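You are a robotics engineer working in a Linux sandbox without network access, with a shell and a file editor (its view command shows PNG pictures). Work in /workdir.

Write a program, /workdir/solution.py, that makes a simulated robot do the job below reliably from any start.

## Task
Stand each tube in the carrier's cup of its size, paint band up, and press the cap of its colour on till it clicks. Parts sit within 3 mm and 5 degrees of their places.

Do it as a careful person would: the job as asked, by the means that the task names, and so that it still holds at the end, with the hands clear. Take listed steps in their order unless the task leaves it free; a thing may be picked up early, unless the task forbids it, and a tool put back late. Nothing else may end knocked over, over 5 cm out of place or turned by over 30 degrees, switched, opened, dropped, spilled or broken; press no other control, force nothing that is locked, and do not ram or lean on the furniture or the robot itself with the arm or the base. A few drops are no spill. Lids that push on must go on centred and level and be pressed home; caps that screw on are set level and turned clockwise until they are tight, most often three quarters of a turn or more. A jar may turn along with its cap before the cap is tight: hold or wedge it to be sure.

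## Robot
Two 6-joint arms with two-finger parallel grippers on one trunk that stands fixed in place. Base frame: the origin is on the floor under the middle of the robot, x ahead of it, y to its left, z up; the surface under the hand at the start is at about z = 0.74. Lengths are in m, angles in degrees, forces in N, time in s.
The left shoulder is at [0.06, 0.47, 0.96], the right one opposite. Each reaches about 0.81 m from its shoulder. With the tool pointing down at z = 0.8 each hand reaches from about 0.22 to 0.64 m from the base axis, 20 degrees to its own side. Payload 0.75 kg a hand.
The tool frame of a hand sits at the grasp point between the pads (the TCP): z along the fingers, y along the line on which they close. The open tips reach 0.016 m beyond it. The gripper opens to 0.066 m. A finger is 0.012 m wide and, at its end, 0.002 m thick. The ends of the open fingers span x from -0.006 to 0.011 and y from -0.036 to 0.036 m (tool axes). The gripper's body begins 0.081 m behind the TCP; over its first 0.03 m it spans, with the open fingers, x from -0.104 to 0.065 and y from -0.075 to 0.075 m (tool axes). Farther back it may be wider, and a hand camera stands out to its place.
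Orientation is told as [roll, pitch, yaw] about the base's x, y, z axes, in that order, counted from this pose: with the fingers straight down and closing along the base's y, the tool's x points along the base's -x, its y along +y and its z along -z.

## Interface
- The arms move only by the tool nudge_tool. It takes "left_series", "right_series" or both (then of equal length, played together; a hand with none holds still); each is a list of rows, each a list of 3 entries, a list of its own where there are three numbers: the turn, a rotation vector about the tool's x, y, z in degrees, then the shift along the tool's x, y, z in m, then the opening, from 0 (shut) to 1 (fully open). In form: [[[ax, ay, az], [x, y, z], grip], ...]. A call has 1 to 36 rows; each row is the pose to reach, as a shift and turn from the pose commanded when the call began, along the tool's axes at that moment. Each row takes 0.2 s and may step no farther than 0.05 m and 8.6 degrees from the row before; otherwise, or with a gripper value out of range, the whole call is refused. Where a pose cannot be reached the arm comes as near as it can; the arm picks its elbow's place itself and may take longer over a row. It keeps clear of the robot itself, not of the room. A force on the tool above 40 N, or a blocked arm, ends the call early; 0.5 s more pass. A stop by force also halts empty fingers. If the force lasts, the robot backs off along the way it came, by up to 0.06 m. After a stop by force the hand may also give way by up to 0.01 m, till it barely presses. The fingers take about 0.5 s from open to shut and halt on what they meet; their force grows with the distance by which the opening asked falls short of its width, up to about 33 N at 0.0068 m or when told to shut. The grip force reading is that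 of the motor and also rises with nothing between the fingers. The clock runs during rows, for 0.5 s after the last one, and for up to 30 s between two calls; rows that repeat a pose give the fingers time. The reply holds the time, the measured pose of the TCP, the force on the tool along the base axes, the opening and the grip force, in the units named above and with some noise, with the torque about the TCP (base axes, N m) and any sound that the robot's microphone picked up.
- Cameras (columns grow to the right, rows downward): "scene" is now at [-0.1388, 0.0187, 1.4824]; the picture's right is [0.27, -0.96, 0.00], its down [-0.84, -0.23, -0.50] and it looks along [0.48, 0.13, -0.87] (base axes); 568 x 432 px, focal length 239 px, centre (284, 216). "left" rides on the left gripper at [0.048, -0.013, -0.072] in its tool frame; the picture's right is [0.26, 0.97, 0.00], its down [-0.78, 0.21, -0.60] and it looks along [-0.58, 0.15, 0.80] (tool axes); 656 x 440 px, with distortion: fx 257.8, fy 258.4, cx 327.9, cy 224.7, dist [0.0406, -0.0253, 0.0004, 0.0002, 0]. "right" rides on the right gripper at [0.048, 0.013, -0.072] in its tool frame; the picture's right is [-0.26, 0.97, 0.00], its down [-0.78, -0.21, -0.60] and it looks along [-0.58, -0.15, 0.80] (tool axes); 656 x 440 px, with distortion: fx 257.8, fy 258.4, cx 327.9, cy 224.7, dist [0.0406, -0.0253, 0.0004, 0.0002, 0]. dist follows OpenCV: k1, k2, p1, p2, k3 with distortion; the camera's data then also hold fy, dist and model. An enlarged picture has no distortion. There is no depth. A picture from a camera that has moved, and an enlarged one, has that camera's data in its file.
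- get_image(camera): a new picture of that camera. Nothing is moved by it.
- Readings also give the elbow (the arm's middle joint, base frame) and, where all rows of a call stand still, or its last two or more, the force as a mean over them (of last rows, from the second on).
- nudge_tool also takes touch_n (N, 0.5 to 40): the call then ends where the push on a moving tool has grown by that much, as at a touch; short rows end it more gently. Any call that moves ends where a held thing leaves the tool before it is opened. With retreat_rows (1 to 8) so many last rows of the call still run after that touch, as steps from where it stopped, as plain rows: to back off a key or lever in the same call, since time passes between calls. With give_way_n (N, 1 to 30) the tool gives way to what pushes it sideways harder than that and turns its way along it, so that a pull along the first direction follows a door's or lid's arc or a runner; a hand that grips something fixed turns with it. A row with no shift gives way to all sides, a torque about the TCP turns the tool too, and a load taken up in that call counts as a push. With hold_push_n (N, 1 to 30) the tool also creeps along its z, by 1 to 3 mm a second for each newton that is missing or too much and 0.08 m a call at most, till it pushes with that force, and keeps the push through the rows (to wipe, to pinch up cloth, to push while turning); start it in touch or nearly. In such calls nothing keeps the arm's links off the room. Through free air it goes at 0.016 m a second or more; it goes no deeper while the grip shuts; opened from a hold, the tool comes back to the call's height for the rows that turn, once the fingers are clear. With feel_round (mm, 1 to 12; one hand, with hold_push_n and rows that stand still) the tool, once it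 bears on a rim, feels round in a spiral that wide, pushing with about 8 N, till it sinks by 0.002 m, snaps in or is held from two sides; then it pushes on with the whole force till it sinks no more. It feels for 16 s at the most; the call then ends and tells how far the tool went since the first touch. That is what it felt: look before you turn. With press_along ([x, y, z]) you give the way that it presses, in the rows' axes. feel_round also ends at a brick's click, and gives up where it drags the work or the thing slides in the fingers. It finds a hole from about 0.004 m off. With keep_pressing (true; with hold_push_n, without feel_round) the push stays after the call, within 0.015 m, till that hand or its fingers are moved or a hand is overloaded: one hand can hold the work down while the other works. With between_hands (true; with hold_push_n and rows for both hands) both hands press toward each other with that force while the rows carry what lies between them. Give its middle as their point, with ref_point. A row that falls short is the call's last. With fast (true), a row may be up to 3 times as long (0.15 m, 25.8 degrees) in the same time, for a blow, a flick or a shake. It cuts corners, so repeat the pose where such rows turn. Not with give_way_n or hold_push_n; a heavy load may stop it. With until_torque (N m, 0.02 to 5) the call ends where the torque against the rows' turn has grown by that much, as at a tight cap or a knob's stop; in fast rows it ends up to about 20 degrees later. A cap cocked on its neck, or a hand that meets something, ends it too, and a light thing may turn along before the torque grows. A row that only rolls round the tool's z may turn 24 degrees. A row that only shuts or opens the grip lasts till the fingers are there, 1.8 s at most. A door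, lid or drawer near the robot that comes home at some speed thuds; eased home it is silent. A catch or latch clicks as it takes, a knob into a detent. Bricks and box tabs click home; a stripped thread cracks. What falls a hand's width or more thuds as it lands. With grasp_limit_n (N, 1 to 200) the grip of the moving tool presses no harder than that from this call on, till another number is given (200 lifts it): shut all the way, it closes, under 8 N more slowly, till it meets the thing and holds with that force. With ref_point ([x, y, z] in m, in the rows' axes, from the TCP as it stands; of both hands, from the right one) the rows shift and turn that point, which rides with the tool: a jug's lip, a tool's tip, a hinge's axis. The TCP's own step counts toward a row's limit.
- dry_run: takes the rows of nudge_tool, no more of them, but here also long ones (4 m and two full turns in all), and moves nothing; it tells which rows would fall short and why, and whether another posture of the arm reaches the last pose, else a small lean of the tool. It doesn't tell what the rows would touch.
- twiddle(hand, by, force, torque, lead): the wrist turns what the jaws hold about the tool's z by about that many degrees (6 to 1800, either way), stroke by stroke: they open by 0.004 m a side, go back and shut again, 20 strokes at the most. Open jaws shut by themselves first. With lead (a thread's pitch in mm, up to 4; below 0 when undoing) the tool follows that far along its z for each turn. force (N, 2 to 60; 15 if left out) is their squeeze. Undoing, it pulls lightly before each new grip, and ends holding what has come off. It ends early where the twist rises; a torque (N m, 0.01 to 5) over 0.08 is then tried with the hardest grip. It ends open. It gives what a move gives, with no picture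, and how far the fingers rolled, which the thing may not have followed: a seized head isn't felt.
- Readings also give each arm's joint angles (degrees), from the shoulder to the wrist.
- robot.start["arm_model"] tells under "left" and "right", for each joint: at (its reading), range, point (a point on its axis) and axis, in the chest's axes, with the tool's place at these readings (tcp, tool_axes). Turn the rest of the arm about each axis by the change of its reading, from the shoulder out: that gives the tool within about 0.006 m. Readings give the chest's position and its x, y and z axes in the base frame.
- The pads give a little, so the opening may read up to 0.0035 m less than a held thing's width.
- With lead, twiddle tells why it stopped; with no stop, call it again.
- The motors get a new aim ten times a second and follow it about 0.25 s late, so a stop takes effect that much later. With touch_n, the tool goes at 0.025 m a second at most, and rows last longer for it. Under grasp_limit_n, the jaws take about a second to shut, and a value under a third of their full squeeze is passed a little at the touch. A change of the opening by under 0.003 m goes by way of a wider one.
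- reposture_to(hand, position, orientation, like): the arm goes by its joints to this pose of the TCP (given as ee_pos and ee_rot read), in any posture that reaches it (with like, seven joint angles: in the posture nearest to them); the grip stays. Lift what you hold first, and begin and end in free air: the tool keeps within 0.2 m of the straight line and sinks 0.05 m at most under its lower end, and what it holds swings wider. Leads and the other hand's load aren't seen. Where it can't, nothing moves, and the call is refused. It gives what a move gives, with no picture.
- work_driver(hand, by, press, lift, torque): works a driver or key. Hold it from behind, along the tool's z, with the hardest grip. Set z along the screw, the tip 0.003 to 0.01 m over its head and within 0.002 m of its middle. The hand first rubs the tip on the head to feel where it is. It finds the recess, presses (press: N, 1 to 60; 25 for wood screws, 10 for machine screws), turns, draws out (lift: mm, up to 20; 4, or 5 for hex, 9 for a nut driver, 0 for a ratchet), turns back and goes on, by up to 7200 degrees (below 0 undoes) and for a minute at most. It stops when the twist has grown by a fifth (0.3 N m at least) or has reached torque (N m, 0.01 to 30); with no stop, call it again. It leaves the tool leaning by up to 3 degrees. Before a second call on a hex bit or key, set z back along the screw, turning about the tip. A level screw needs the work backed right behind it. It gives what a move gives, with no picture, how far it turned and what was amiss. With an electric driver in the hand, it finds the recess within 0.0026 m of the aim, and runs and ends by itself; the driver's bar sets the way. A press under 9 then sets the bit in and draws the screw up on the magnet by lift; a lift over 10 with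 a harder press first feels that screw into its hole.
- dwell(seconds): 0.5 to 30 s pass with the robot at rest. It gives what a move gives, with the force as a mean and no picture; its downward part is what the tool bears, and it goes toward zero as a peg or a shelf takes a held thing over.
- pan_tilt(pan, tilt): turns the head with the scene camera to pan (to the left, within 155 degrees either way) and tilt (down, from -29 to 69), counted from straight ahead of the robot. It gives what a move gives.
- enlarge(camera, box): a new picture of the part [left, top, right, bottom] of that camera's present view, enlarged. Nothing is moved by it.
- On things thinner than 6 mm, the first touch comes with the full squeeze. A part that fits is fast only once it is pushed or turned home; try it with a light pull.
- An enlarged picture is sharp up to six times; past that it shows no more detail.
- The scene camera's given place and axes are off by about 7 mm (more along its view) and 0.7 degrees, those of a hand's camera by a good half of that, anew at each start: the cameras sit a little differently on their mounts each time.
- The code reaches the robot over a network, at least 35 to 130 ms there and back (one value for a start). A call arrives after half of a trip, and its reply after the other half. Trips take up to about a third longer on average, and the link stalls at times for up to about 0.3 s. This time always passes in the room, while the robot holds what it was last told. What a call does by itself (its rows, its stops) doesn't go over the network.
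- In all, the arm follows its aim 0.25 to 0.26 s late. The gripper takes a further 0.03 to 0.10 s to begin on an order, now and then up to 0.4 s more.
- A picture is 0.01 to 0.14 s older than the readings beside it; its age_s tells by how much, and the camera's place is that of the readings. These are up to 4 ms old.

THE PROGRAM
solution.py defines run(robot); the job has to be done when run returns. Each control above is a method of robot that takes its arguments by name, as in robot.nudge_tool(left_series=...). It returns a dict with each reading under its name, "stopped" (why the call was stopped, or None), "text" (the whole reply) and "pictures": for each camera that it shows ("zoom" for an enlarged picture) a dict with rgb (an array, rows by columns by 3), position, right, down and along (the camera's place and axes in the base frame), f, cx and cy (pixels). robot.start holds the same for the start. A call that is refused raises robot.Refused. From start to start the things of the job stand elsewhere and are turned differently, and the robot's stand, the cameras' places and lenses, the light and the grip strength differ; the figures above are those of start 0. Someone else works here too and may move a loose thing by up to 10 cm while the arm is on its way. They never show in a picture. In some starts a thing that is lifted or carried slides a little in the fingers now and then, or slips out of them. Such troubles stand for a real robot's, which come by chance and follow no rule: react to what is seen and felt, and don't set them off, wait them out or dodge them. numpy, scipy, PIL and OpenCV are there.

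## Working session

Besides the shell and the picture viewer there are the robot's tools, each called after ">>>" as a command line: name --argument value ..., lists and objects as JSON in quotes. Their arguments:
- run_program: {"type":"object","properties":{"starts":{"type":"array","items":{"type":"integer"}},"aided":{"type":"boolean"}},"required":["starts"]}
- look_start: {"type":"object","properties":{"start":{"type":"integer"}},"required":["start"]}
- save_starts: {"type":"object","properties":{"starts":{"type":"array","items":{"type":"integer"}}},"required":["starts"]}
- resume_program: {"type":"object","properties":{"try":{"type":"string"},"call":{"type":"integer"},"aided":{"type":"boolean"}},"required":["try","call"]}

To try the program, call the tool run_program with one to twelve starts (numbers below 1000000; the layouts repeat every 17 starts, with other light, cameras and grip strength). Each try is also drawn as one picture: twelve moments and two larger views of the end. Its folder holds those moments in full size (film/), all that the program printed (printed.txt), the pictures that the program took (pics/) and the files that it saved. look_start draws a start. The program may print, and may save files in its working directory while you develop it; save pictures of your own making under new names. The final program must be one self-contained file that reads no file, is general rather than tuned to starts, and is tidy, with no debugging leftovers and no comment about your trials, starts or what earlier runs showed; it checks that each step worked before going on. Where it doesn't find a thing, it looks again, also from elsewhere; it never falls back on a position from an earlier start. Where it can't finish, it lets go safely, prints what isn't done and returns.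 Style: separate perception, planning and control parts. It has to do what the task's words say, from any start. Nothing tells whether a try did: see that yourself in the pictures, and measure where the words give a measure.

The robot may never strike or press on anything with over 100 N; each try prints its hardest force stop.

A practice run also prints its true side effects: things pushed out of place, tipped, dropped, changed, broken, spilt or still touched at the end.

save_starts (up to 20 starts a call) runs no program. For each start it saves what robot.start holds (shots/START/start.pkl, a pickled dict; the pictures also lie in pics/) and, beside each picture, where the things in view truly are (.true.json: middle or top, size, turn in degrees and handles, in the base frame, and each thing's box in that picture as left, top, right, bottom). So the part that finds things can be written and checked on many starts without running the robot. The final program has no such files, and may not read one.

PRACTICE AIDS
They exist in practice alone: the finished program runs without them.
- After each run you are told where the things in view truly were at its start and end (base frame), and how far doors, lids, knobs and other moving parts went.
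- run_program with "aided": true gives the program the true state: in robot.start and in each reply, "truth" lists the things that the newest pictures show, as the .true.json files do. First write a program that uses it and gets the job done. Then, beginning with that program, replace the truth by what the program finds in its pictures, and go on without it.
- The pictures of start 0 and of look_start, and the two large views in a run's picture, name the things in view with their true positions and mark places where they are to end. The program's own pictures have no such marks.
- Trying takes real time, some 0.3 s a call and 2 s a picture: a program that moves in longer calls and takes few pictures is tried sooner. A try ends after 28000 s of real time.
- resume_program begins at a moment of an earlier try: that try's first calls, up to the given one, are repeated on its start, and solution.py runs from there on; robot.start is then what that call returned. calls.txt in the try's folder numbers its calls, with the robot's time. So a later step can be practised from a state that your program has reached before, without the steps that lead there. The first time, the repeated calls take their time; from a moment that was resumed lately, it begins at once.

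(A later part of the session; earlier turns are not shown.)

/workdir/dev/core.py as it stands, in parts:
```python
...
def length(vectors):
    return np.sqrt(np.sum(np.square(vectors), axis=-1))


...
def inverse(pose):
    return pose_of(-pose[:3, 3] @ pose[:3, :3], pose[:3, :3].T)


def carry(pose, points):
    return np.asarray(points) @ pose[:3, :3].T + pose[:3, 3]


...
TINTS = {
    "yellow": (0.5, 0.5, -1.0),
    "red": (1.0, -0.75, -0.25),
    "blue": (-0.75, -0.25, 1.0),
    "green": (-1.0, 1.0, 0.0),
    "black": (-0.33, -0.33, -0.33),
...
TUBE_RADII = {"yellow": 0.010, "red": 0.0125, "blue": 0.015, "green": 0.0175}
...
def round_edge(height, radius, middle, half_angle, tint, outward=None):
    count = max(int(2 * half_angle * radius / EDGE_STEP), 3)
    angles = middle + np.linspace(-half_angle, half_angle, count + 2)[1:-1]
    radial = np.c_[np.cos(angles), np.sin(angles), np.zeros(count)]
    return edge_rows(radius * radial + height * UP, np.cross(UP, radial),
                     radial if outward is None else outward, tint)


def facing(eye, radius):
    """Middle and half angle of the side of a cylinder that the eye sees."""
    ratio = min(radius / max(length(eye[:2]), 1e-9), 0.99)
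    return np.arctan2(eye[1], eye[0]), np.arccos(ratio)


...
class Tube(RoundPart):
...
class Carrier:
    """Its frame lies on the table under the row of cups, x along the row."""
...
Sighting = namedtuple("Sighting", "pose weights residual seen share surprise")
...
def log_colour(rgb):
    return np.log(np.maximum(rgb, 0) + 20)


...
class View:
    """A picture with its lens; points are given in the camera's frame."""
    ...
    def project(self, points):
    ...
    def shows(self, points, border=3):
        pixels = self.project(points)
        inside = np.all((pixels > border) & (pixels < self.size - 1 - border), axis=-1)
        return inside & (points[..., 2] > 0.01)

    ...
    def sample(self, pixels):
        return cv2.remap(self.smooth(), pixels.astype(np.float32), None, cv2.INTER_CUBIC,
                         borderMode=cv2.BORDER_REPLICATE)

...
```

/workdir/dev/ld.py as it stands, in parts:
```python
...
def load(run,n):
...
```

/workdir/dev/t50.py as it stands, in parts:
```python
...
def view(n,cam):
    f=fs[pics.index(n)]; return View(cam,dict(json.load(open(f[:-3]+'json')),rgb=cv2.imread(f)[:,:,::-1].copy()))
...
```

View /workdir/dev/m.png

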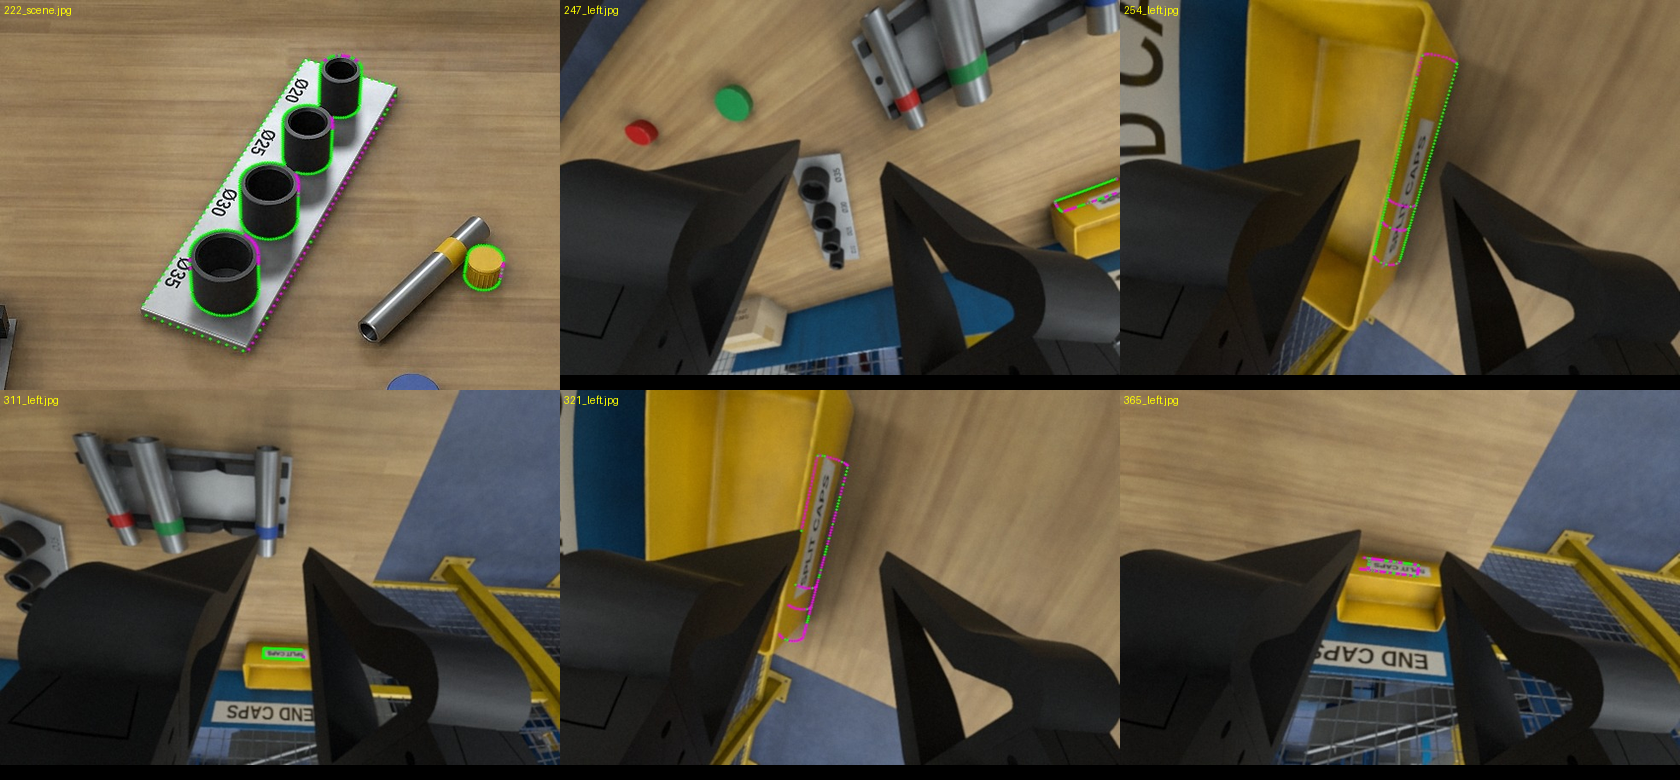

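```bash
cd /workdir/dev; cat src/c_vision.py; cat dbg.py
```

```text
# --------------------------------------------------------------------------
# Perception: fitting outlines to a picture
# --------------------------------------------------------------------------

def log_colour(rgb):
    return np.log(np.maximum(rgb, 0) + 20)


def tint_rise(change, tints):
    """How strongly a change of log colour looks like entering each tint."""
    steel = ~np.any(tints, axis=-1)
    return np.where(steel, length(change), np.sum(change * tints, axis=-1))


class View:
    """A picture with its lens; points are given in the camera's frame."""

    def __init__(self, camera, picture):
        self.node = ("camera", camera)
        self.rgb = np.asarray(picture["rgb"])
        self.size = np.array(self.rgb.shape[1::-1])
        self.focal = np.array([picture["f"], picture.get("fy", picture["f"])])
        self.centre = np.array([picture["cx"], picture["cy"]]) - 0.5
        self.lens = picture.get("dist", np.zeros(5))

    def project(self, points):
        x, y = (points[..., i] / np.maximum(points[..., 2], 1e-3) for i in (0, 1))
        k1, k2, p1, p2, k3 = self.lens
        r2 = np.minimum(x * x + y * y, 2.6)
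        gain = 1 + r2 * (k1 + r2 * (k2 + r2 * k3))
        bent = np.stack([x * gain + 2 * p1 * x * y + p2 * (r2 + 2 * x * x),
                         y * gain + p1 * (r2 + 2 * y * y) + 2 * p2 * x * y], axis=-1)
        return bent * self.focal + self.centre

    def shows(self, points, border=3):
        pixels = self.project(points)
        inside = np.all((pixels > border) & (pixels < self.size - 1 - border), axis=-1)
        return inside & (points[..., 2] > 0.01)

    @functools.lru_cache(2)
    def smooth(self):
        return cv2.GaussianBlur(np.float32(self.rgb), (0, 0), 0.6)

    @functools.lru_cache(4)
    def slope_map(self, blur):
        """The step of log colour along the rows and the columns."""
        soft = cv2.GaussianBlur(log_colour(np.float32(self.rgb)), (0, 0), blur)
        steps = 2.5 * blur * np.stack(np.gradient(soft, axis=(1, 0)), axis=2)
        steps[[0, -1]] = steps[:, [0, -1]] = 0
        return steps

    def sample(self, pixels):
        return cv2.remap(self.smooth(), pixels.astype(np.float32), None, cv2.INTER_CUBIC,
                         borderMode=cv2.BORDER_REPLICATE)

    def slopes(self, pixels, blur):
        index = np.clip(np.rint(pixels).astype(int), 0, self.size - 1)
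        return self.slope_map(blur)[index[..., 1], index[..., 0]]


class Trace:
    """The part of an outline that a view shows, in pixels."""

    def __init__(self, view, part, pose, hidden):
        whole = part.outline(inverse(pose)[:3, 3])
        outline = whole[view.shows(carry(pose, whole[:, :3]))]
        outline = outline[~hidden(pose, outline)]
        points, tangents, outwards, self.tints = np.split(outline, 4, axis=1)
        self.pixels = view.project(carry(pose, points))
        self.count, self.seen = len(points), len(points) / len(whole)
        gradient = np.stack([(view.project(carry(pose, points + step)) - self.pixels) / 1e-5
                             for step in 1e-5 * np.eye(3)], axis=-1)
        along = unit(np.einsum("nij,nj->ni", gradient, tangents))
        normals = along[:, ::-1] * (1, -1)
        ways = np.einsum("ni,nij,nj->n", normals, gradient, outwards)
        self.normals = normals * np.sign(ways)[:, None]
        self.motion = np.concatenate([gradient, np.cross(points[:, None], gradient)], axis=-1)
        self.scale = view.focal[0] / length(carry(pose, points))


class OutlineFit:
    """Finds a part near where it is expected in a view."""

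    LEAST_POINTS = 15
    DOUBTLESS_SHARE = 0.8
    SAMPLES = 1200

    def __init__(self, view, part, hidden):
        self.view, self.part, self.hidden = view, part, hidden

    def trace(self, pose):
        return Trace(self.view, self.part, pose, self.hidden)

    def fit(self, pose, covariance):
        """The best match as a sighting, or None if too little is in view."""
        values, vectors = np.linalg.eigh(covariance)
        root = vectors * np.sqrt(np.maximum(values, 0))
        trace = self.trace(pose)
        if trace.count < self.LEAST_POINTS:
            return None
        best = self.refine(pose, root, self.search(trace, root))
        if best is None or best.share < self.DOUBTLESS_SHARE:
            sightings = filter(None, [best, self.refine(pose, root, np.zeros(6))])
            best = max(sightings, key=lambda sighting: sighting.share, default=None)
        return best

    def refine(self, pose, root, steps):
        """Draw the outline onto the edges, from so many spreads off the pose."""
        for reach in (4.0, 2.5, 1.5):
            fitted = pose @ from_twist(root @ steps)
            trace = self.trace(fitted)
            if trace.count < self.LEAST_POINTS:
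                return None
            reach *= max(1.0, np.median(trace.scale) / 4000)
            rows, offsets, near = self.match(trace, root, steps, reach)
            steps = steps + np.linalg.solve(root.T @ rows.T @ rows @ root + np.eye(6),
                                            root.T @ rows.T @ offsets - steps)
        basis, weights = np.linalg.qr(rows)
        return Sighting(fitted, weights, basis.T @ offsets,
                        seen=trace.seen, share=np.mean(near), surprise=length(steps))

    def search(self, trace, root):
        """Try many poses from the covariance, on ever sharper edge maps."""
        some = np.unique(np.linspace(0, trace.count - 1, 90).astype(int))
        modes = trace.motion[some] @ root
        _, sizes, axes = np.linalg.svd(modes.reshape(-1, 6), full_matrices=False)
        sizes = sizes / np.sqrt(len(some)) + 1e-9
        random = np.random.default_rng(0)
        best, stride = np.zeros((1, 6)), 1.4 * sizes[0]
        while stride > 1.2:
            jumps = random.normal(size=(self.SAMPLES, 6)) * np.minimum(1.4, stride / sizes)
            samples = np.vstack([best, np.resize(best, jumps.shape) + jumps @ axes])
            pixels = trace.pixels[some] + np.einsum("nij,kj->kni", modes, samples)
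            blur = 2 ** int(np.clip(np.log2(stride / 3), 0, 3))
            slopes = self.view.slopes(pixels, blur)
            change = -np.einsum("knic,ni->knc", slopes, trace.normals[some])
            scores = np.mean(np.tanh(tint_rise(change, trace.tints[some]) / 0.4), axis=1)
            scores -= 0.004 * np.sum(samples ** 2, axis=1)
            best, stride = samples[np.argsort(-scores)[:20]], stride / 2.2
        return best[0]

    def find_edges(self, trace, reach):
        """For each point, how far out along its normal the likeliest edge lies.

        Against a background of the part's own tint, any change counts.
        """
        places = np.arange(-np.ceil(reach) - 2.5, np.ceil(reach) + 2.6, 0.5)
        across = trace.pixels[:, None] + places[:, None] * trace.normals[:, None]
        along = (trace.normals[:, ::-1] * (1, -1))[:, None]
        profile = np.mean([self.view.sample(across + k * along) for k in (-1, 0, 1)], axis=0)
        steep = length(profile[:, 5:-3] - profile[:, 3:-5])
        logs, tints = log_colour(profile), trace.tints[:, None]
        inside, outside = logs[:, 1:-9], logs[:, 9:-1]
        alike = (np.sum(outside * tints, axis=-1) > 0.6) & (np.sum(inside * tints, axis=-1) > 0.2)
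        rise = tint_rise(inside - outside, tints * ~alike[..., None])
        before, here, after = steep[:, :-2], steep[:, 1:-1], steep[:, 2:]
        bend = np.minimum(before - 2 * here + after, -1e-6)
        places = places[5:-5] + 0.25 * (before - after) / bend
        worth = np.tanh(rise / 0.4) * np.exp(-0.5 * (places / reach) ** 2)
        worth *= (here >= before) & (here > after) & (rise > 0.12) & (here > 3)
        index = np.arange(trace.count), np.argmax(worth, axis=1)
        return np.where(worth[index] > 0, places[index], 0), worth[index] > 0

    def match(self, trace, root, steps, reach):
        """Weighted equations for the twist that takes the trace onto the edges.

        Stray edges count less, and an even swelling of the outline, which blur
        can cause, is partly put down to the picture.
        """
        offsets, found = self.find_edges(trace, reach)
        rows = np.einsum("ni,nij->nj", trace.normals, trace.motion)
        noise = np.hypot(0.45, 0.00015 * trace.scale)
        design = np.c_[rows @ root, np.full(trace.count, 0.3)]
        misses = offsets
        for _ in range(4):
            weights = found / noise / (1 + (misses / np.maximum(noise, reach / 3)) ** 2)
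            weighted = design * weights[:, None]
            change = np.linalg.solve(weighted.T @ weighted + np.eye(7),
                                     weighted.T @ (offsets * weights) - np.r_[steps, 0])
            misses = offsets - design @ change
        weights = weights * 0.6
        swell = 0.3 * weights
        damping = (1 - 1 / np.sqrt(1 + swell @ swell)) / max(swell @ swell, 1e-9)
        equations = np.c_[rows, offsets] * weights[:, None]
        equations -= damping * np.outer(swell, swell @ equations)
        return equations[:, :6], equations[:, 6], found & (np.abs(misses) < 1.7 * noise)




# ======================= practice-only instrumentation =======================
import pickle, time, traceback, copy, os
np.set_printoptions(precision=2, suppress=True, linewidth=200)
OUT = None
DBG = dict(n=0, real=0, truth={}, looks=[], calls=[], job=None, pics=0)
def say(*a): print(*a, file=OUT, flush=True)
def truth_pose(part):
    t = DBG['truth'].get(part.name)
    if t is None: return None
    c = np.array(t['centre'], float)
    if isinstance(part, Carrier):
        R = rotation(0, 0, t['yaw'] * DEG)
        return pose_of(np.r_[c[:2], TABLE] + R @ (0, 0.006, 0), R)
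    return pose_of(c)
def note_truth(reply):
    for t in reply.get('truth', []) or []:
        n = t['name']
        if n == 'tube carrier': n = 'carrier'
        elif n.endswith('banded tube'): n = n.split()[0] + ' tube'
        elif n == 'end cap':
            n = {26: 'yellow', 31: 'red', 36: 'blue', 41: 'green'}.get(int(round(t['size'][0] * 1000)), '?') + ' cap'
        else: continue
        old = DBG['truth'].get(n)
        job = DBG['job']
        if old and job and length(np.array(old['centre']) - t['centre']) > 0.012:
            part = [p for p in job.parts if p.name == n]
            if part and job.belief.parent.get(part[0]) not in SIDES: say('   ## MOVED', DBG['n'], n, old['centre'], '->', t['centre'], t['yaw'], t['tilt'])
        DBG['truth'][n] = t
def err(belief, part):
    T = truth_pose(part)
    if T is None or not belief.knows(part): return ''
    return 'err %s tilt %s/%.1f' % ((belief.pose(part)[:3, 3] - T[:3, 3]) * 1000, DBG['truth'][part.name]['tilt'], lean_of(belief.pose(part)) / DEG)
def wrap(cls, name, before=None, after=None):
    f = getattr(cls, name)
    def g(self, *a, **k):
        if before: before(self, *a, **k)
        r = f(self, *a, **k)
        if after: after(self, r, *a, **k)
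        return r
    setattr(cls, name, g)
def _call(self, r, name, **k):
    DBG['n'] += 1; DBG['real'] += 1
    note_truth(r)
    DBG['force'] = {s: r[s + '_contact_force'] for s in SIDES if s + '_contact_force' in r} or DBG.get('force')
    DBG['calls'].append(dict(n=DBG['n'], name=name, kw=k, r={a: b for a, b in r.items() if a not in ('pictures', 'text')}))
    if r.get('stopped'): say('   ## STOP', DBG['n'], name, r['stopped'])
    if r.get('heard'): say('   ## heard', DBG['n'], r['heard'])
wrap(Rig, 'call', after=_call)
def _admit(self, view, camera, picture):
    view.n = DBG['n']; view.meta = {a: b for a, b in picture.items() if a != 'rgb'}
wrap(Eyes, 'admit', after=_admit)
def _sight_before(self, view, part, leeway=None):
    DBG['snap'] = pickle.dumps(self.belief.__dict__) if False else None
def overlay(eyes, view, part, s):
    if not hasattr(view, 'canvas'): view.canvas = np.ascontiguousarray(view.rgb[:, :, ::-1].astype(np.uint8))
    fit = OutlineFit(view, part, eyes.hider(view, part)); tr = fit.trace(s.pose)
    if not tr.count: return
    off, found = fit.find_edges(tr, 1.5 * max(1.0, np.median(tr.scale) / 4000))
    for p, o, f, sc in zip(tr.pixels, off, found, tr.scale):
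        cv2.circle(view.canvas, tuple(int(v) for v in p * 16), 14, (0, 255, 0) if f and abs(o) < 1.7 * np.hypot(.45, .00015 * sc) else (255, 0, 255), -1, cv2.LINE_AA, 4)
    os.makedirs('ov', exist_ok=True); cv2.imwrite('ov/%03d_%s.jpg' % (view.n, view.node[1]), view.canvas, [1, 92])
    return tr.count
def _sight(self, s, view, part, leeway=None):
    DBG['last'] = (view, part, s, leeway is not None)
    if DBG.get('infind') and s is not None and not self.convincing(s):
        say('      poor', view.n, view.node[1], part.name, 'seen %.2f share %.2f surprise %.1f' % (s.seen, s.share, s.surprise))
wrap(Eyes, 'sight', after=_sight)
def _find_before(self, view, part, *a):
    DBG['infind'] = True
    b = self.belief
    DBG['looks'].append(dict(n=view.n, camera=view.node[1], meta=view.meta, part=part.name, joints=copy.deepcopy(b.joints), openings=dict(b.openings),
        errors=copy.deepcopy(b.errors), expect=b.expect(part, view.node), cam=b.pose(view.node), layout={p.name: T for p, T in b.layout().items()},
        parents={p.name: getattr(b.parent[p], 'name', b.parent[p]) for p in b.layout()}, truth=copy.deepcopy(DBG['truth'])))
    DBG['prev'] = b.expect(part, view.node)[0]
def _find(self, r, view, part, *a):
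    DBG['infind'] = False
    _, _, s, wide = DBG['last']; DBG['looks'][-1].update(result=r, sighting=None if s is None else tuple(s))
    if s is None: return
    cnt = overlay(self, view, part, s)
    d = (self.belief.pose(view.node)[:3, :3] @ (s.pose[:3, 3] - DBG['prev'][:3, 3])) * 1000
    say('    ', view.n, view.node[1], part.name, r + (' WIDE' if wide else ''), 'n', cnt, 'share %.2f sur %.1f' % (s.share, s.surprise), 'innov', d, err(self.belief, part))
wrap(Eyes, 'find', _find_before, _find)
def _search(self, r, part):
    say('   search', part.name, r, self.belief.pose(part)[:3, 3] * 1000 if r else '', err(self.belief, part))
    if r: self.confirm(part)
wrap(Survey, 'search', after=_search)
def _init(self, r, robot):
    DBG.update(n=0, real=0, truth={}, looks=[], calls=[], setbacks=0)
    DBG['job'] = self; DBG['start'] = robot.start; note_truth(robot.start)
wrap(Job, '__init__', after=_init)
def arm_report(b):
    for s in SIDES:
        sd = np.sqrt(np.diag(b.covariance))
        say('  ', s, 'off', b.errors[s][0] / DEG, 'sd', sd[b.block[s]][:6] / DEG, 'flex', b.errors[s][1] / DEG)
        if s in b.mounts:
            say('      mount', to_twist(inverse(b.mounts[s]) @ b.local['camera', s]) * np.r_[[1000] * 3, [1 / DEG] * 3], 'sd', sd[b.block['camera', s]] * np.r_[[1000] * 3, [1 / DEG] * 3])
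def short(x):
    return getattr(x, 'name', None) or (x if isinstance(x, (str, int, float, Exception)) else '')
for _cls in (Job, Skills):
  for _name in [n for n, f in vars(_cls).items() if callable(f) and not isinstance(f, staticmethod) and not n.startswith('_') and n not in QUIET]:
    def _b(self, *a, _name=_name, **k):
        say('%d [%.0fs cpu %.0f] %s' % (DBG['n'], time.time() - DBG['t0'], time.process_time(), _name), *[short(x) for x in a])
    wrap(_cls, _name, before=_b)
def _observed(self, r, side, parts, helpers=(), focus=None):
    if len(parts) == 2 and self.belief.parent.get(parts[1]) == side:
        part = parts[1]; b = self.belief
        end = carry(b.pose(part), -part.half * UP) - self.mouth(part)
        sd = np.sqrt(np.diag(b.expect(part, parts[0])[1]))[:3] * 1000
        say('   => offset', end * 1000, 'sd', sd, 'lean %.1f' % (lean_of(b.pose(part)) / DEG), 'local', b.local[part][:3, 3] * 1000, 'slant %.1f' % (np.arccos(-b.local[part][2, 2]) / DEG), 'F', DBG['force'][side], 'w %.1f' % (self.arms[side].width * 1000))
wrap(Eyes, 'observe', after=lambda self, r, *a, **k: _observed(DBG['job'].skills, r, *a, **k))
def _brought(self, r, side, tool):
    now = self.belief.pose(side)
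    say('      step', DBG['n'], 'miss', (now[:3, 3] - tool[:3, 3]) * 1000, 'turn', tool[:3, :3] @ to_twist(inverse(tool) @ now)[3:] / DEG, 'F', DBG['force'][side])
wrap(Skills, 'bring', after=_brought)
def _ran(self, r, start, posture):
    b = self.belief; now = b.pose(self.side); tool = self.chain.pose(posture)
    say('      runup', DBG['n'], 'miss', (now[:3, 3] - tool[:3, 3]) * 1000, 'dq', (posture - start) / DEG, 'q', posture / DEG)
wrap(Arm, 'run_up', after=_ran)
def _sunk(self, r, side, part, gap):
    end = carry(self.belief.pose(part), -part.half * UP) - self.mouth(part)
    say('      sunk', DBG['n'], part.name, 'to %.1f' % (gap * 1000), end * 1000, 'F', DBG['force'][side])
wrap(Skills, 'sink', after=_sunk)
wrap(Job, 'calibrate', after=lambda self, r, side: arm_report(self.belief))
def node_name(n): return getattr(n, 'name', n)
def dump_state(job, *a):
    b = job.belief; os.makedirs('st', exist_ok=True)
    S = dict(start={k: (v if k != 'pictures' else {c: {a: b for a, b in p.items() if a != 'rgb'} for c, p in v.items()}) for k, v in DBG['start'].items()},
        belief={k: getattr(b, k) for k in ('joints', 'openings', 'errors', 'mounts', 'fixtures', 'covariance')},
        parent={node_name(k): node_name(v) for k, v in b.parent.items()}, local={node_name(k): v for k, v in b.local.items()},
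        arms={s: {k: getattr(a, k) for k in ('q', 'aim', 'width', 'trims', 'opening')} for s, a in job.rig.arms.items()},
        order=[c.colour for c in job.order], truth=DBG['truth'], n=DBG['n'], real=DBG['real'], clicked=[p.name for p in job.skills.clicked])
    DBG['dumped'] = True
    pickle.dump(S, open('st/%04d.pkl' % DBG['real'], 'wb'))
wrap(Job, 'advance', before=dump_state); wrap(Job, 'take_stock', before=dump_state)
def _note(self, r, part, setback):
    DBG['setbacks'] = DBG.get('setbacks', 0) + 1
    if DBG['setbacks'] > DBG.get('limit', 14): raise SystemExit('too many setbacks (practice limit)')
wrap(Job, 'note', after=_note)
EXTRA
_run = run
def run(robot):
    global OUT
    DBG['t0'] = time.time(); OUT = open('out.txt', 'w')
    try:
        _run(robot)
    except BaseException:
        say(traceback.format_exc()); raise
    finally:
        say('end', DBG['n'], 'calls', round(time.time() - DBG['t0']), 's', 'cpu %.0f' % time.process_time(), 'peak MB', __import__('resource').getrusage(0).ru_maxrss // 1024)
        if DBG['job']: arm_report(DBG['job'].belief)
        pickle.dump(dict(looks=DBG['looks'], calls=DBG['calls']), open('log.pkl', 'wb'))
```

```bash
cd /workdir/dev; sed -n 1,300p src/a_base.py
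```

```text
"""Stand four banded tubes in the carrier's cups and press their caps on.

Perception keeps one estimate of the parts, the cameras and the arms' own
errors, and corrects it by fitting the parts' outlines to the pictures.
Planning picks hands, grips, postures and paths on that estimate.  Control
moves the soft arms in small, corrected steps.  The job ties them together,
checks every step and starts afresh from a new look when one fails.

Lengths are in metres and angles in radians; poses are 4 x 4 matrices.
"""
import functools
import itertools
from collections import Counter, namedtuple

import cv2
import numpy as np
from scipy.spatial.transform import Rotation

SIDES = ("left", "right")
OTHER = {"left": "right", "right": "left"}
TABLE = 0.74
FULL_OPENING = 0.066
DEG = np.pi / 180
UP = np.array([0.0, 0.0, 1.0])
FINGERS_DOWN = np.diag([-1.0, 1.0, -1.0])


class Setback(Exception):
    """A step did not work out; the job looks again and plans anew."""


# --------------------------------------------------------------------------
# Geometry
# --------------------------------------------------------------------------

def length(vectors):
    return np.sqrt(np.sum(np.square(vectors), axis=-1))


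def unit(vectors):
    return vectors / np.maximum(length(vectors), 1e-12)[..., None]


def rotation(*vector):
    return cv2.Rodrigues(np.array(vector, float))[0]


def pose_of(position=(0, 0, 0), axes=None):
    pose = np.eye(4)
    pose[:3, 3] = position
    if axes is not None:
        pose[:3, :3] = axes
    return pose


def inverse(pose):
    return pose_of(-pose[:3, 3] @ pose[:3, :3], pose[:3, :3].T)


def carry(pose, points):
    return np.asarray(points) @ pose[:3, :3].T + pose[:3, 3]


def shifted(pose, shift):
    return pose_of(pose[:3, 3] + shift, pose[:3, :3])


def spun(pose, angle):
    """The pose turned about its own z."""
    return pose @ pose_of(axes=rotation(0, 0, angle))


def from_twist(twist):
    return pose_of(twist[:3], rotation(*twist[3:]))


def to_twist(pose):
    turn = Rotation.from_matrix(pose[:3, :3]).as_rotvec()
    return np.r_[pose[:3, 3], turn]


def adjoint(pose):
    """Takes a twist from the pose's frame to its parent's."""
    matrix = np.zeros((6, 6))
    matrix[:3, :3] = matrix[3:, 3:] = pose[:3, :3]
    matrix[:3, 3:] = np.cross(pose[:3, 3], pose[:3, :3].T).T
    return matrix


def righted(pose, axis=UP):
    """The pose turned the shortest way until its z lies along the axis."""
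    normal = np.cross(pose[:3, 2], axis)
    angle = np.arctan2(length(normal), pose[:3, 2] @ axis)
    about = unit(normal) if length(normal) > 1e-9 else pose[:3, 0]
    return pose_of(pose[:3, 3], rotation(*about * angle) @ pose[:3, :3])


def turned_like(pose, like):
    """The pose turned about its z to match another as nearly as it can."""
    return righted(pose_of(pose[:3, 3], like[:3, :3]), pose[:3, 2])


def lean_of(pose):
    return np.arccos(np.clip(pose[2, 2], -1, 1))


def overturned(pose):
    return pose @ np.diag([-1.0, 1.0, -1.0, 1.0])


def lying(position, heading):
    """A pose whose z lies level along the heading and whose x points down."""
    return pose_of(position, rotation(0, 0, heading) @ rotation(0, np.pi / 2, 0))


def tool_axes(heading, lean):
    """The fingers lean from straight down toward the heading."""
    return rotation(0, 0, heading) @ rotation(0, -lean, 0) @ FINGERS_DOWN


def rod(start, end, start_radius, end_radius):
    """A chain of balls, as rows of x, y, z and radius."""
    start, end = np.r_[start, start_radius], np.r_[end, end_radius]
    count = length((end - start)[:3]) / ((start_radius + end_radius) / 2)
    return np.linspace(start, end, int(count) + 2)


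def carry_balls(pose, balls):
    return np.c_[carry(pose, balls[:, :3]), balls[:, 3]]


def ball_gap(balls, others):
    apart = length(balls[:, None, :3] - others[None, :, :3])
    return np.min(apart - balls[:, 3:] - others[:, 3])


def balls_hide(balls, eye, points, beyond=False):
    """Which sight lines run into a ball (also behind the point, if asked)."""
    centres = balls[:, :3] - eye
    outside = length(centres) > balls[:, 3] + 0.01
    centres, radii = centres[outside], balls[outside, 3]
    along = unit(points - eye) @ centres.T
    limit = np.inf if beyond else length(points - eye)[:, None]
    miss = np.sum(centres ** 2, axis=1) - along ** 2
    return np.any((miss < radii ** 2) & (along > 0) & (along < limit), axis=1)


class Cylinders:
    """Solid cylinders, given as rows of centre, axis, half length, radius."""

    def __init__(self, rows):
        rows = np.reshape(rows, (-1, 8))
        self.centres, self.axes = rows[:, :3], rows[:, 3:6]
        self.halves, self.radii = rows[:, 6], rows[:, 7]

    def gap(self, balls):
        offsets = balls[:, None, :3] - self.centres
        along = np.sum(offsets * self.axes, axis=-1)
        across = np.sqrt(np.abs(np.sum(offsets ** 2, axis=-1) - along ** 2))
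        outside = np.hypot(np.maximum(np.abs(along) - self.halves, 0),
                           np.maximum(across - self.radii, 0))
        return np.min(outside - balls[:, 3:], initial=1.0)

    def hide(self, eye, points, grow, beyond=False):
        """Which sight lines run into a cylinder grown by so much."""
        rays, start = points - eye, eye - self.centres
        ray_z = rays @ self.axes.T + 1e-12
        start_z = np.sum(start * self.axes, axis=1)
        a = np.sum(rays ** 2, axis=1)[:, None] - ray_z ** 2 + 1e-12
        b = rays @ start.T - ray_z * start_z
        c = np.sum(start ** 2, axis=1) - start_z ** 2 - (self.radii + grow) ** 2
        root = np.sqrt(np.maximum(b * b - a * c, 0))
        ends = [(sign * (self.halves + grow) - start_z) / ray_z for sign in (1, -1)]
        enter = np.maximum(np.maximum((-b - root) / a, np.minimum(*ends)), 0)
        leave = np.minimum((-b + root) / a, np.maximum(*ends))
        return np.any(enter < (leave if beyond else np.minimum(leave, 1)), axis=1)


# --------------------------------------------------------------------------
# Models of the parts and of the arms
# --------------------------------------------------------------------------

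# How the logarithm of red, green and blue rises on entering a surface.  Bare
# steel mirrors its surroundings, so that any change counts as its edge.
TINTS = {
    "yellow": (0.5, 0.5, -1.0),
    "red": (1.0, -0.75, -0.25),
    "blue": (-0.75, -0.25, 1.0),
    "green": (-1.0, 1.0, 0.0),
    "black": (-0.33, -0.33, -0.33),
    "grey": (-1.0, 0.0, 1.0),
    "steel": (0.0, 0.0, 0.0),
}
TUBE_RADII = {"yellow": 0.010, "red": 0.0125, "blue": 0.015, "green": 0.0175}
EDGE_STEP = 0.002


def edge_rows(points, tangents, outwards, tint):
    """An outline is rows of a point, its tangent, the way out and the tint."""
    return np.hstack(np.broadcast_arrays(points, tangents, outwards, TINTS[tint]))


def straight_edge(start, end, outward, tint, step=EDGE_STEP):
    start, end = np.array(start), np.array(end)
    count = max(int(length(end - start) / step), 1)
    points = start + np.outer((np.arange(count) + 0.5) / count, end - start)
    return edge_rows(points, unit(end - start), outward, tint)


def round_edge(height, radius, middle, half_angle, tint, outward=None):
    count = max(int(2 * half_angle * radius / EDGE_STEP), 3)
    angles = middle + np.linspace(-half_angle, half_angle, count + 2)[1:-1]
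    radial = np.c_[np.cos(angles), np.sin(angles), np.zeros(count)]
    return edge_rows(radius * radial + height * UP, np.cross(UP, radial),
                     radial if outward is None else outward, tint)


def facing(eye, radius):
    """Middle and half angle of the side of a cylinder that the eye sees."""
    ratio = min(radius / max(length(eye[:2]), 1e-9), 0.99)
    return np.arctan2(eye[1], eye[0]), np.arccos(ratio)


def flanks(eye, radius, low, high, tint):
    middle, half_angle = facing(eye, radius)
    edges = []
    for angle in (middle - half_angle, middle + half_angle):
        radial = np.array([np.cos(angle), np.sin(angle), 0])
        edges.append(straight_edge(radius * radial + low * UP,
                                   radius * radial + high * UP, radial, tint))
    return edges


def end_edge(eye, radius, height, way, tint):
    """The outline at the end of a cylinder that faces up (way 1) or down."""
    middle, half_angle = facing(eye, radius)
    if (eye[2] - height) * way > 0:
        return round_edge(height, radius, middle + np.pi, np.pi - half_angle, tint)
    return round_edge(height, radius, middle, half_angle, tint, way * UP)


def silhouette(eye, radius, low, high, tint):
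    return flanks(eye, radius, low, high, tint) + [
        end_edge(eye, radius, low, -1, tint), end_edge(eye, radius, high, 1, tint)]


class RoundPart:
    """A tube or a cap; its frame is at its middle, with z toward its top.

    It belongs on its mate, at the pose of its seat there, and goes into or
    over the mate's mouth by its depth.
    """

    def home(self, layout):
        return layout[self.mate] @ self.seat

    def cylinders(self, pose):
        return [np.r_[pose[:3, 3], pose[:3, 2], self.half, self.radius]]

    def balls(self):
        end = max(self.half - self.radius / 2, 0) * UP
        return rod(-end, end, 1.1 * self.radius, 1.1 * self.radius)


class Tube(RoundPart):
    half = 0.065
    band = (0.0195, 0.037)
    depth = 0.037
    wall = 0.0021

    def __init__(self, colour, carrier):
        self.name, self.colour, self.mate = colour + " tube", colour, carrier
        self.radius = TUBE_RADII[colour]
        self.mass = 12 * self.radius
        self.seat = pose_of((carrier.cups[colour], 0, carrier.floor + self.half))
        self.height_in_rack = 0.012 + np.sqrt(2) * self.radius

    def outline(self, eye):
        low, high = self.band
        middle, half_angle = facing(eye, self.radius)
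        edges = flanks(eye, self.radius, -self.half, low, "steel")
        edges += flanks(eye, self.radius, low, high, self.colour)
        edges += flanks(eye, self.radius, high, self.half, "steel")
        for way, height in ((-1, low), (1, high)):
            edges.append(round_edge(height, self.radius, middle, half_angle,
                                    self.colour, way * UP))
            edges.append(end_edge(eye, self.radius, way * self.half, way, "steel"))
            if way * eye[2] - self.half > 0.3 * length(eye[:2]):
                bore = self.radius - self.wall
                edges.append(round_edge(way * self.half, bore, 0, np.pi, "black"))
        return np.vstack(edges)


class Cap(RoundPart):
    half = 0.0103
    depth = 0.0175
    bevel = 0.0005
    mass = 0.01

    def __init__(self, tube):
```

```bash
cd /workdir/dev; ls /workdir/shots | tr '\n' ' '; grep -l "Survey" t*.py | tr '\n' ' '; sed -n 1,60p t51.py; cat build.py
```

```text
0 1 10 11 12 13 14 15 16 2 3 4 5 6 7 8 9 t11.py t31.py t35.py t47.py t50.py from off import *
b,pl=setup(8); C=spreads(1,1,1,1,1,1)
for c in ('yellow','red'):
    b.hang(pl.tubes[c],pl.carrier,pl.tubes[c].home(b.layout()),C); b.hang(pl.caps[c],pl.tubes[c],pl.caps[c].home(b.layout()),C)
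tube=pl.tubes['blue']; ch=b.chains['left']; print(ch.upper,ch.fore,ch.hand,ch.shoulder,ch.crank/DEG,ch.low/DEG,ch.high/DEG)
for heading in (-135,45,-45,135):
    b.hang(tube,None,lying((0.706,0.04,0.755),heading*DEG),C); pose=b.pose(tube); obst=pl.obstacles(b.layout(),(tube,))
    print(heading,Itinerary(pl,tube).first_step().cost)
    for side in SIDES:
      res=[]
      for slant in range(20,161,10):
        for h in (-0.055,-0.04,-0.02,0,0.02,0.04,0.055):
          for roll in range(-70,71,5):
            grip=grip_pose(slant*DEG,h,0.005); down=np.arctan2(-pose[2,1],-pose[2,0])-np.arctan2(grip[2,1],grip[2,0])
            tool=spun(pose,down+roll*DEG)@inverse(grip)
            for q in b.chains[side].postures(tool):
                if b.chains[side].margin(q)>0: res.append((abs(roll),slant,h,round(q[2]/DEG),round(pl.gap(side,q,0.04,obst)*1000)))
      print('  ',side,sorted(res)[:8])
import sys,glob,py_compile
src=''.join(open(f).read() for f in sorted(glob.glob('/workdir/dev/src/*.py')))
open('/workdir/dev/core.py','w').write(src)
if 'clean' not in sys.argv:
    d=open('/workdir/dev/dbg.py').read().replace('EXTRA',open('/workdir/dev/dbg2.py').read())
    src+="\nQUIET=('travel','park','home','steer','posture_with','sink','posture_for','bring','allow_slide','observe','holds','check_hold','shift','over_mouth','offset','mouth','done','seated','next_part','look_at_load','approach','outlooks')\n"+d
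    for f in sys.argv[1:]: src+=open(f).read()
open('/workdir/solution.py','w').write(src)
py_compile.compile('/workdir/solution.py',doraise=True)
```

```bash
cd /workdir/dev; cat t47.py; echo ------; cat t35.py | head -70; du -sh /workdir/runs; df -h /workdir | tail -1
```

```text
"""patch masks from the first overviews of every logged run"""
from off import *
import glob,sys
def overviews(run):
    fs=sorted(glob.glob(run+'/pics/*.png'),key=lambda f:int(f.split('/')[-1].split('_')[0]))
    k=[j for j,f in enumerate(fs) if f.endswith('scene.png') and not f.endswith('000_scene.png')][0]
    return [dict(json.load(open(f[:-3]+'json')),rgb=cv2.imread(f)[:,:,::-1].copy()) for f in fs[k+1:k+3]]
class FE: pass
def survey(run):
    i=int(run.split('start')[-1])%17; b,pl=setup(i); truth=b.layout()
    for p in b.parts: b.forget(p)
    e=FE(); e.belief=b; s=Survey(e,'scene'); ps=overviews(run)
    b.take_mount('scene',picture_pose(ps[0])); s.__dict__['overviews']=[View('scene',p) for p in ps]
    return s,pl,truth
if __name__=='__main__':
    s,pl,truth=survey('/workdir/runs/'+sys.argv[1]); part=pl.tubes[sys.argv[2]]
    h=TABLE+part.height_in_rack
    print(np.array(s.patches(part,h)), carry(truth[part],np.mean(part.band)*UP))
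    change,table=s.seen_from_above(0.002,h); rises=np.stack([change@TINTS[n] for n in TUBE_RADII]); own=change@TINTS[part.colour]
    least=max(0.45,0.2-table@TINTS[part.colour]); print(table,least); mask=(own>least)&(own>=rises.max(axis=0)-1e-6)
    im=np.clip(np.exp(change+table)-20,0,255).astype(np.uint8)[:,:,::-1]; m=im.copy(); m[mask]=(255,0,255)
    cv2.imwrite('m.png',cv2.resize(np.vstack([im[::-1,::-1],m[::-1,::-1]]),None,fx=1.6,fy=1.6))
------
"""replay the survey and calibration of logged runs with the current core"""
import sys,pickle,glob,json,re,time
import core
from core import *
from PIL import Image
np.set_printoptions(precision=1, suppress=True, linewidth=220)
def pic(f): return dict(json.load(open(f[:-4]+'.json')),rgb=np.array(Image.open(f).convert('RGB')))
def truth_of(reply,T):
    for t in reply.get('truth',[]) or []:
        n=t['name']
        if n=='tube carrier': n='carrier'
        elif n.endswith('banded tube'): n=n.split()[0]+' tube'
        elif n=='end cap': n={26:'yellow',31:'red',36:'blue',41:'green'}.get(int(round(t['size'][0]*1000)),'?')+' cap'
        else: continue
        c=np.array(t['centre'],float)
        if n=='carrier': c=np.r_[c[:2],TABLE]+rotation(0,0,t['yaw']*DEG)@(0,0.006,0)
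        T[n]=c
class Fake:
    class Refused(Exception): pass
def replay(run,verbose=False):
    L=pickle.load(open(run+'/log.pkl','rb')); calls=L['calls']
    sts=sorted(glob.glob(run+'/st/*.pkl')); S=pickle.load(open(sts[0],'rb')); end=int(sts[1][-8:-4])
    start=dict(S['start']); start['pictures']={c:pic(run+'/pics/000_%s.png'%c) for c in ('left','right','scene')}
    files=sorted((f for f in glob.glob(run+'/pics/*.png') if '/000_' not in f),key=lambda f:int(f.split('/')[-1].split('_')[0]))
    calls=[c for c in calls if c['n']<=end]; k=0
    for c in calls:
        if c['name'] in('get_image','enlarge'): c['file']=files[k]; k+=1
    first=next(i for i,c in enumerate(calls) if c['name']=='get_image' and c['kw']['camera']!='scene')
    zooms=[c for c in calls[:first] if c['name']=='enlarge']
    if sum(c['name']=='pan_tilt' for c in calls)>1: return None
    r=Fake(); r.start=start; job=Job(r); T={}; truth_of(start,T)
    def picture(camera,box=None):
        if box is None: return pic(cur['file'])
        def iou(b):
            w=np.maximum(np.minimum(b[2:],box[2:])-np.maximum(b[:2],box[:2]),0).prod()
            return w/((np.subtract(b[2:],b[:2])).prod()+np.subtract(box[2:],box[:2]).prod()-w)
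        return pic(max(zooms,key=lambda c:iou(np.array(c['kw']['box'])))['file'])
    job.rig.picture=picture; stats=Counter(); find=Eyes.find
    def counted(self,view,part,*a):
        before=stats['sight']; res=find(self,view,part,*a)
        if view.node[1]!='scene':
            stats[res]+=1; stats['wide']+=res==FOUND and stats['sight']>before+1
            if verbose and res!=HIDDEN: print('   ',cur['n'],view.node[1],part.name,res,stats['sight']-before,'seen %.2f share %.2f sur %.1f'%stats['last'],(job.belief.pose(part)[:3,3]-T[part.name])*1000)
        return res
    sight=Eyes.sight
    def sighted(self,*a,**k):
        stats['sight']+=1; s=sight(self,*a,**k); stats['last']=(s.seen,s.share,s.surprise) if s else (0,0,0); return s
    job.eyes.find=counted.__get__(job.eyes); job.eyes.sight=sighted.__get__(job.eyes)
    for cur in calls:
        truth_of(cur['r'],T)
        if cur['name'] in('reposture_to','dwell','pan_tilt'): job.rig.read(cur['r'])
        elif cur['name']=='get_image' and cur['kw']['camera']=='scene':
            job.eyes.take('scene'); sv=Survey(job.eyes,'scene')
            lost=[p.name for p in job.parts if not sv.search(p)]
            if lost: print('lost',lost)
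        elif cur['name']=='get_image':
            CAL(job,cur['kw']['camera'])
    E=np.array([(job.belief.pose(p)[:3,3]-T[p.name])*1000 for p in job.parts if job.belief.knows(p)])
    rel=E-E.mean(0)
    return stats,length(E).max(),length(rel).max(),np.sqrt((rel**2).sum(1).mean())
def CAL(job,side):
    (job.eyes.study(side) if hasattr(job.eyes,'study') else job.eyes.look(side,job.parts))
if __name__=='__main__':
    runs=sorted(sum([glob.glob('/workdir/runs/%s*'%a) for a in sys.argv[1:] if a!='-v'],[])); rows=[]
    for run in runs:
        t=time.time()
        try: res=replay(run,'-v' in sys.argv)
        except Exception as e: print(run,'ERR',repr(e)); continue
        if res is None: continue
        s,a,b,c=res; rows.append((s['found'],s['missing'],s['wide'],a,b,c))
16G	/workdir/runs
/dev/vda        252G   18G   64G  22% /
```

```bash
cd /workdir/dev; cat > t60.py <<'EOF'
"""band contrast of all logged sightings of loose tubes"""
import sys,json,pickle,glob
from core import *
np.set_printoptions(precision=2, suppress=True, linewidth=200)
carrier=Carrier(); tubes={c+' tube':Tube(c,carrier) for c in TUBE_RADII}
def shades(view,tube,pose):
    middle,half=facing(inverse(pose)[:3,3],tube.radius); out=[]
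    for h in (np.mean(tube.band),0.051,0.005,-0.02,-0.05):
        arc=round_edge(h,tube.radius,middle,half/2,tube.colour); pts=carry(pose,arc[:,:3]); ok=view.shows(pts)
        if ok.mean()<0.6: out.append(np.nan); continue
        out.append(np.median(log_colour(view.sample(view.project(pts[ok])[None]))@TINTS[tube.colour]))
    return np.array(out)
rows=[]
for run in sorted(sum([glob.glob('/workdir/runs/%s*'%a) for a in sys.argv[1:]],[])):
    try: log=pickle.load(open(run+'/log.pkl','rb'))
    except Exception as e: continue
    pics=[c['n'] for c in log['calls'] if c['name'] in('get_image','enlarge')]
    fs=sorted(glob.glob(run+'/pics/*.png'),key=lambda f:int(f.split('/')[-1].split('_')[0])); fs=[f for f in fs if not f.split('/')[-1].startswith('000_')]
    if len(pics)!=len(fs): continue
    for L in log['looks']:
        if L['part'] in tubes and L.get('result')=='found' and L['parents'].get(L['part']) is None and L['n'] in pics:
            s=Sighting(*L['sighting'])
            if s.seen<0.9: continue
            f=fs[pics.index(L['n'])]; v=View(L['camera'],dict(json.load(open(f[:-3]+'json')),rgb=cv2.imread(f)[:,:,::-1].copy()))
            sh=shades(v,tubes[L['part']],s.pose); T=L['truth'].get(L['part'])
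            e=length((L['cam']@s.pose)[:3,3]-T['centre']) if T else -1
            rows.append((sh[0]-np.nanmax(sh[1:]),run[14:],L['n'],L['camera'],L['part'],round(e*1000),round(s.share,2),sh))
rows=[r for r in rows if np.isfinite(r[0])]; rows.sort(key=lambda r:r[0])
for r in rows[:40]: print('%.2f'%r[0],*r[1:])
for c in tubes: print(c,np.percentile([r[0] for r in rows if r[4]==c],[1,5,25,50,75]))
print(len(rows))
EOF
export OMP_NUM_THREADS=1 OPENBLAS_NUM_THREADS=1; time python3 t60.py 03 04
```

```text
-1.44 047_start195 260 left yellow tube 599 0.73 [0.16 0.18 0.17 0.13 1.6 ]
-1.34 047_start195 254 left yellow tube 599 0.75 [0.21 0.23 0.19 0.16 1.55]
-0.92 047_start195 257 left yellow tube 599 0.76 [0.65 0.65 0.7  0.79 1.57]
0.22 046_start188 155 left green tube 6 0.76 [0.42 0.12 0.16 0.11 0.2 ]
0.39 046_start193 208 left blue tube 6 0.84 [ 0.45 -0.06  0.06  0.05  0.03]
0.43 046_start188 426 left blue tube 5 0.79 [0.57 0.09 0.14 0.14 0.13]
0.45 046_start188 467 left blue tube 6 0.85 [0.64 0.12 0.17 0.19 0.19]
0.46 046_start188 464 left blue tube 6 0.81 [0.63 0.07 0.11 0.14 0.17]
0.46 046_start193 169 left blue tube 5 0.9 [ 0.49 -0.04  0.03  0.03  0.01]
0.48 046_start188 152 left green tube 6 0.8 [0.56 0.05 0.07 0.07 0.07]
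0.50 043_start170 49 left blue tube 9 0.76 [ 0.44 -0.11 -0.05 -0.07 -0.1 ]
0.50 032_start86 46 left green tube 7 0.77 [ 0.47 -0.04 -0.03 -0.04 -0.03]
0.51 041_start125 44 left blue tube 7 0.77 [ 0.53 -0.04  0.02  0.02 -0.01]
0.52 036_start103 49 left green tube 9 0.75 [ 0.52 -0.02 -0.   -0.02  0.  ]
0.52 041_start124 51 left green tube 4 0.74 [ 0.5  -0.02 -0.02 -0.02 -0.02]
0.53 036_start102 48 left green tube 12 0.73 [ 0.52 -0.02 -0.01 -0.01 -0.01]
0.53 041_start122 43 left green tube 2 0.75 [ 0.53 -0.01 -0.   -0.01  0.  ]
0.53 041_start129 96 right green tube 2 0.89 [0.57 0.02 0.01 0.03 0.02]
0.54 041_start128 45 left green tube 1 0.75 [ 0.53 -0.02 -0.01 -0.02 -0.01]
0.54 032_start87 109 right green tube 3 0.91 [ 0.56  0.    0.01  0.01 -0.  ]
0.54 046_start188 423 left blue tube 5 0.79 [0.65 0.06 0.08 0.11 0.11]
0.55 047_start190 51 left green tube 3 0.69 [ 0.48 -0.09 -0.07 -0.07 -0.08]
0.55 041_start147 15 scene blue tube 2 0.84 [ 0.48 -0.09 -0.08 -0.07 -0.07]
0.55 044_start173 50 left green tube 16 0.74 [0.6  0.05 0.04 0.04 0.04]
0.55 036_start105 51 left green tube 4 0.75 [ 0.54 -0.02 -0.01 -0.01 -0.01]
0.55 041_start131 110 right green tube 4 0.78 [ 0.54 -0.07 -0.03 -0.01 -0.04]
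0.56 047_start195 49 left green tube 8 0.72 [0.58 0.03 0.03 0.03 0.02]
0.56 044_start173 20 scene blue tube 27 0.9 [0.6  0.05 0.05 0.04 0.04]
0.56 044_start174 249 scene blue tube 9 0.86 [ 0.52 -0.03 -0.04 -0.04 -0.07]
0.56 036_start113 235 left blue tube 6 0.83 [ 0.55 -0.01 -0.03 -0.03 -0.02]
0.56 036_start105 22 scene blue tube 8 0.82 [ 0.56 -0.01 -0.   -0.01 -0.01]
0.56 043_start170 49 left green tube 6 0.79 [ 0.53 -0.04 -0.03 -0.03 -0.03]
0.56 047_start188 96 right green tube 6 0.82 [ 0.55 -0.04 -0.02 -0.01 -0.01]
0.56 039_start135 476 left blue tube 3 0.92 [ 0.55 -0.05 -0.06 -0.01 -0.01]
0.57 041_start122 102 right blue tube 4 0.86 [ 0.55 -0.09 -0.02 -0.06 -0.07]
0.57 036_start105 378 left blue tube 3 0.78 [0.58 0.01 0.01 0.02 0.01]
0.57 036_start105 305 scene blue tube 3 0.84 [ 0.56 -0.01 -0.01 -0.01 -0.01]
0.57 041_start127 809 left blue tube 1 0.93 [ 0.65 -0.    0.07  0.05  0.08]
0.57 036_start105 157 scene blue tube 3 0.84 [ 0.56 -0.01 -0.02 -0.01 -0.01]
0.57 046_start188 181 scene blue tube 8 0.86 [0.59 0.01 0.02 0.01 0.  ]
yellow tube [-0.22  0.92  0.98  1.02  1.12]
red tube [0.81 0.87 0.94 0.97 1.05]
blue tube [0.46 0.56 0.59 0.61 0.7 ]
green tube [0.51 0.56 0.64 0.69 0.75]
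1180
real	0m18.251s
user	0m16.961s
sys	0m0.651s
```

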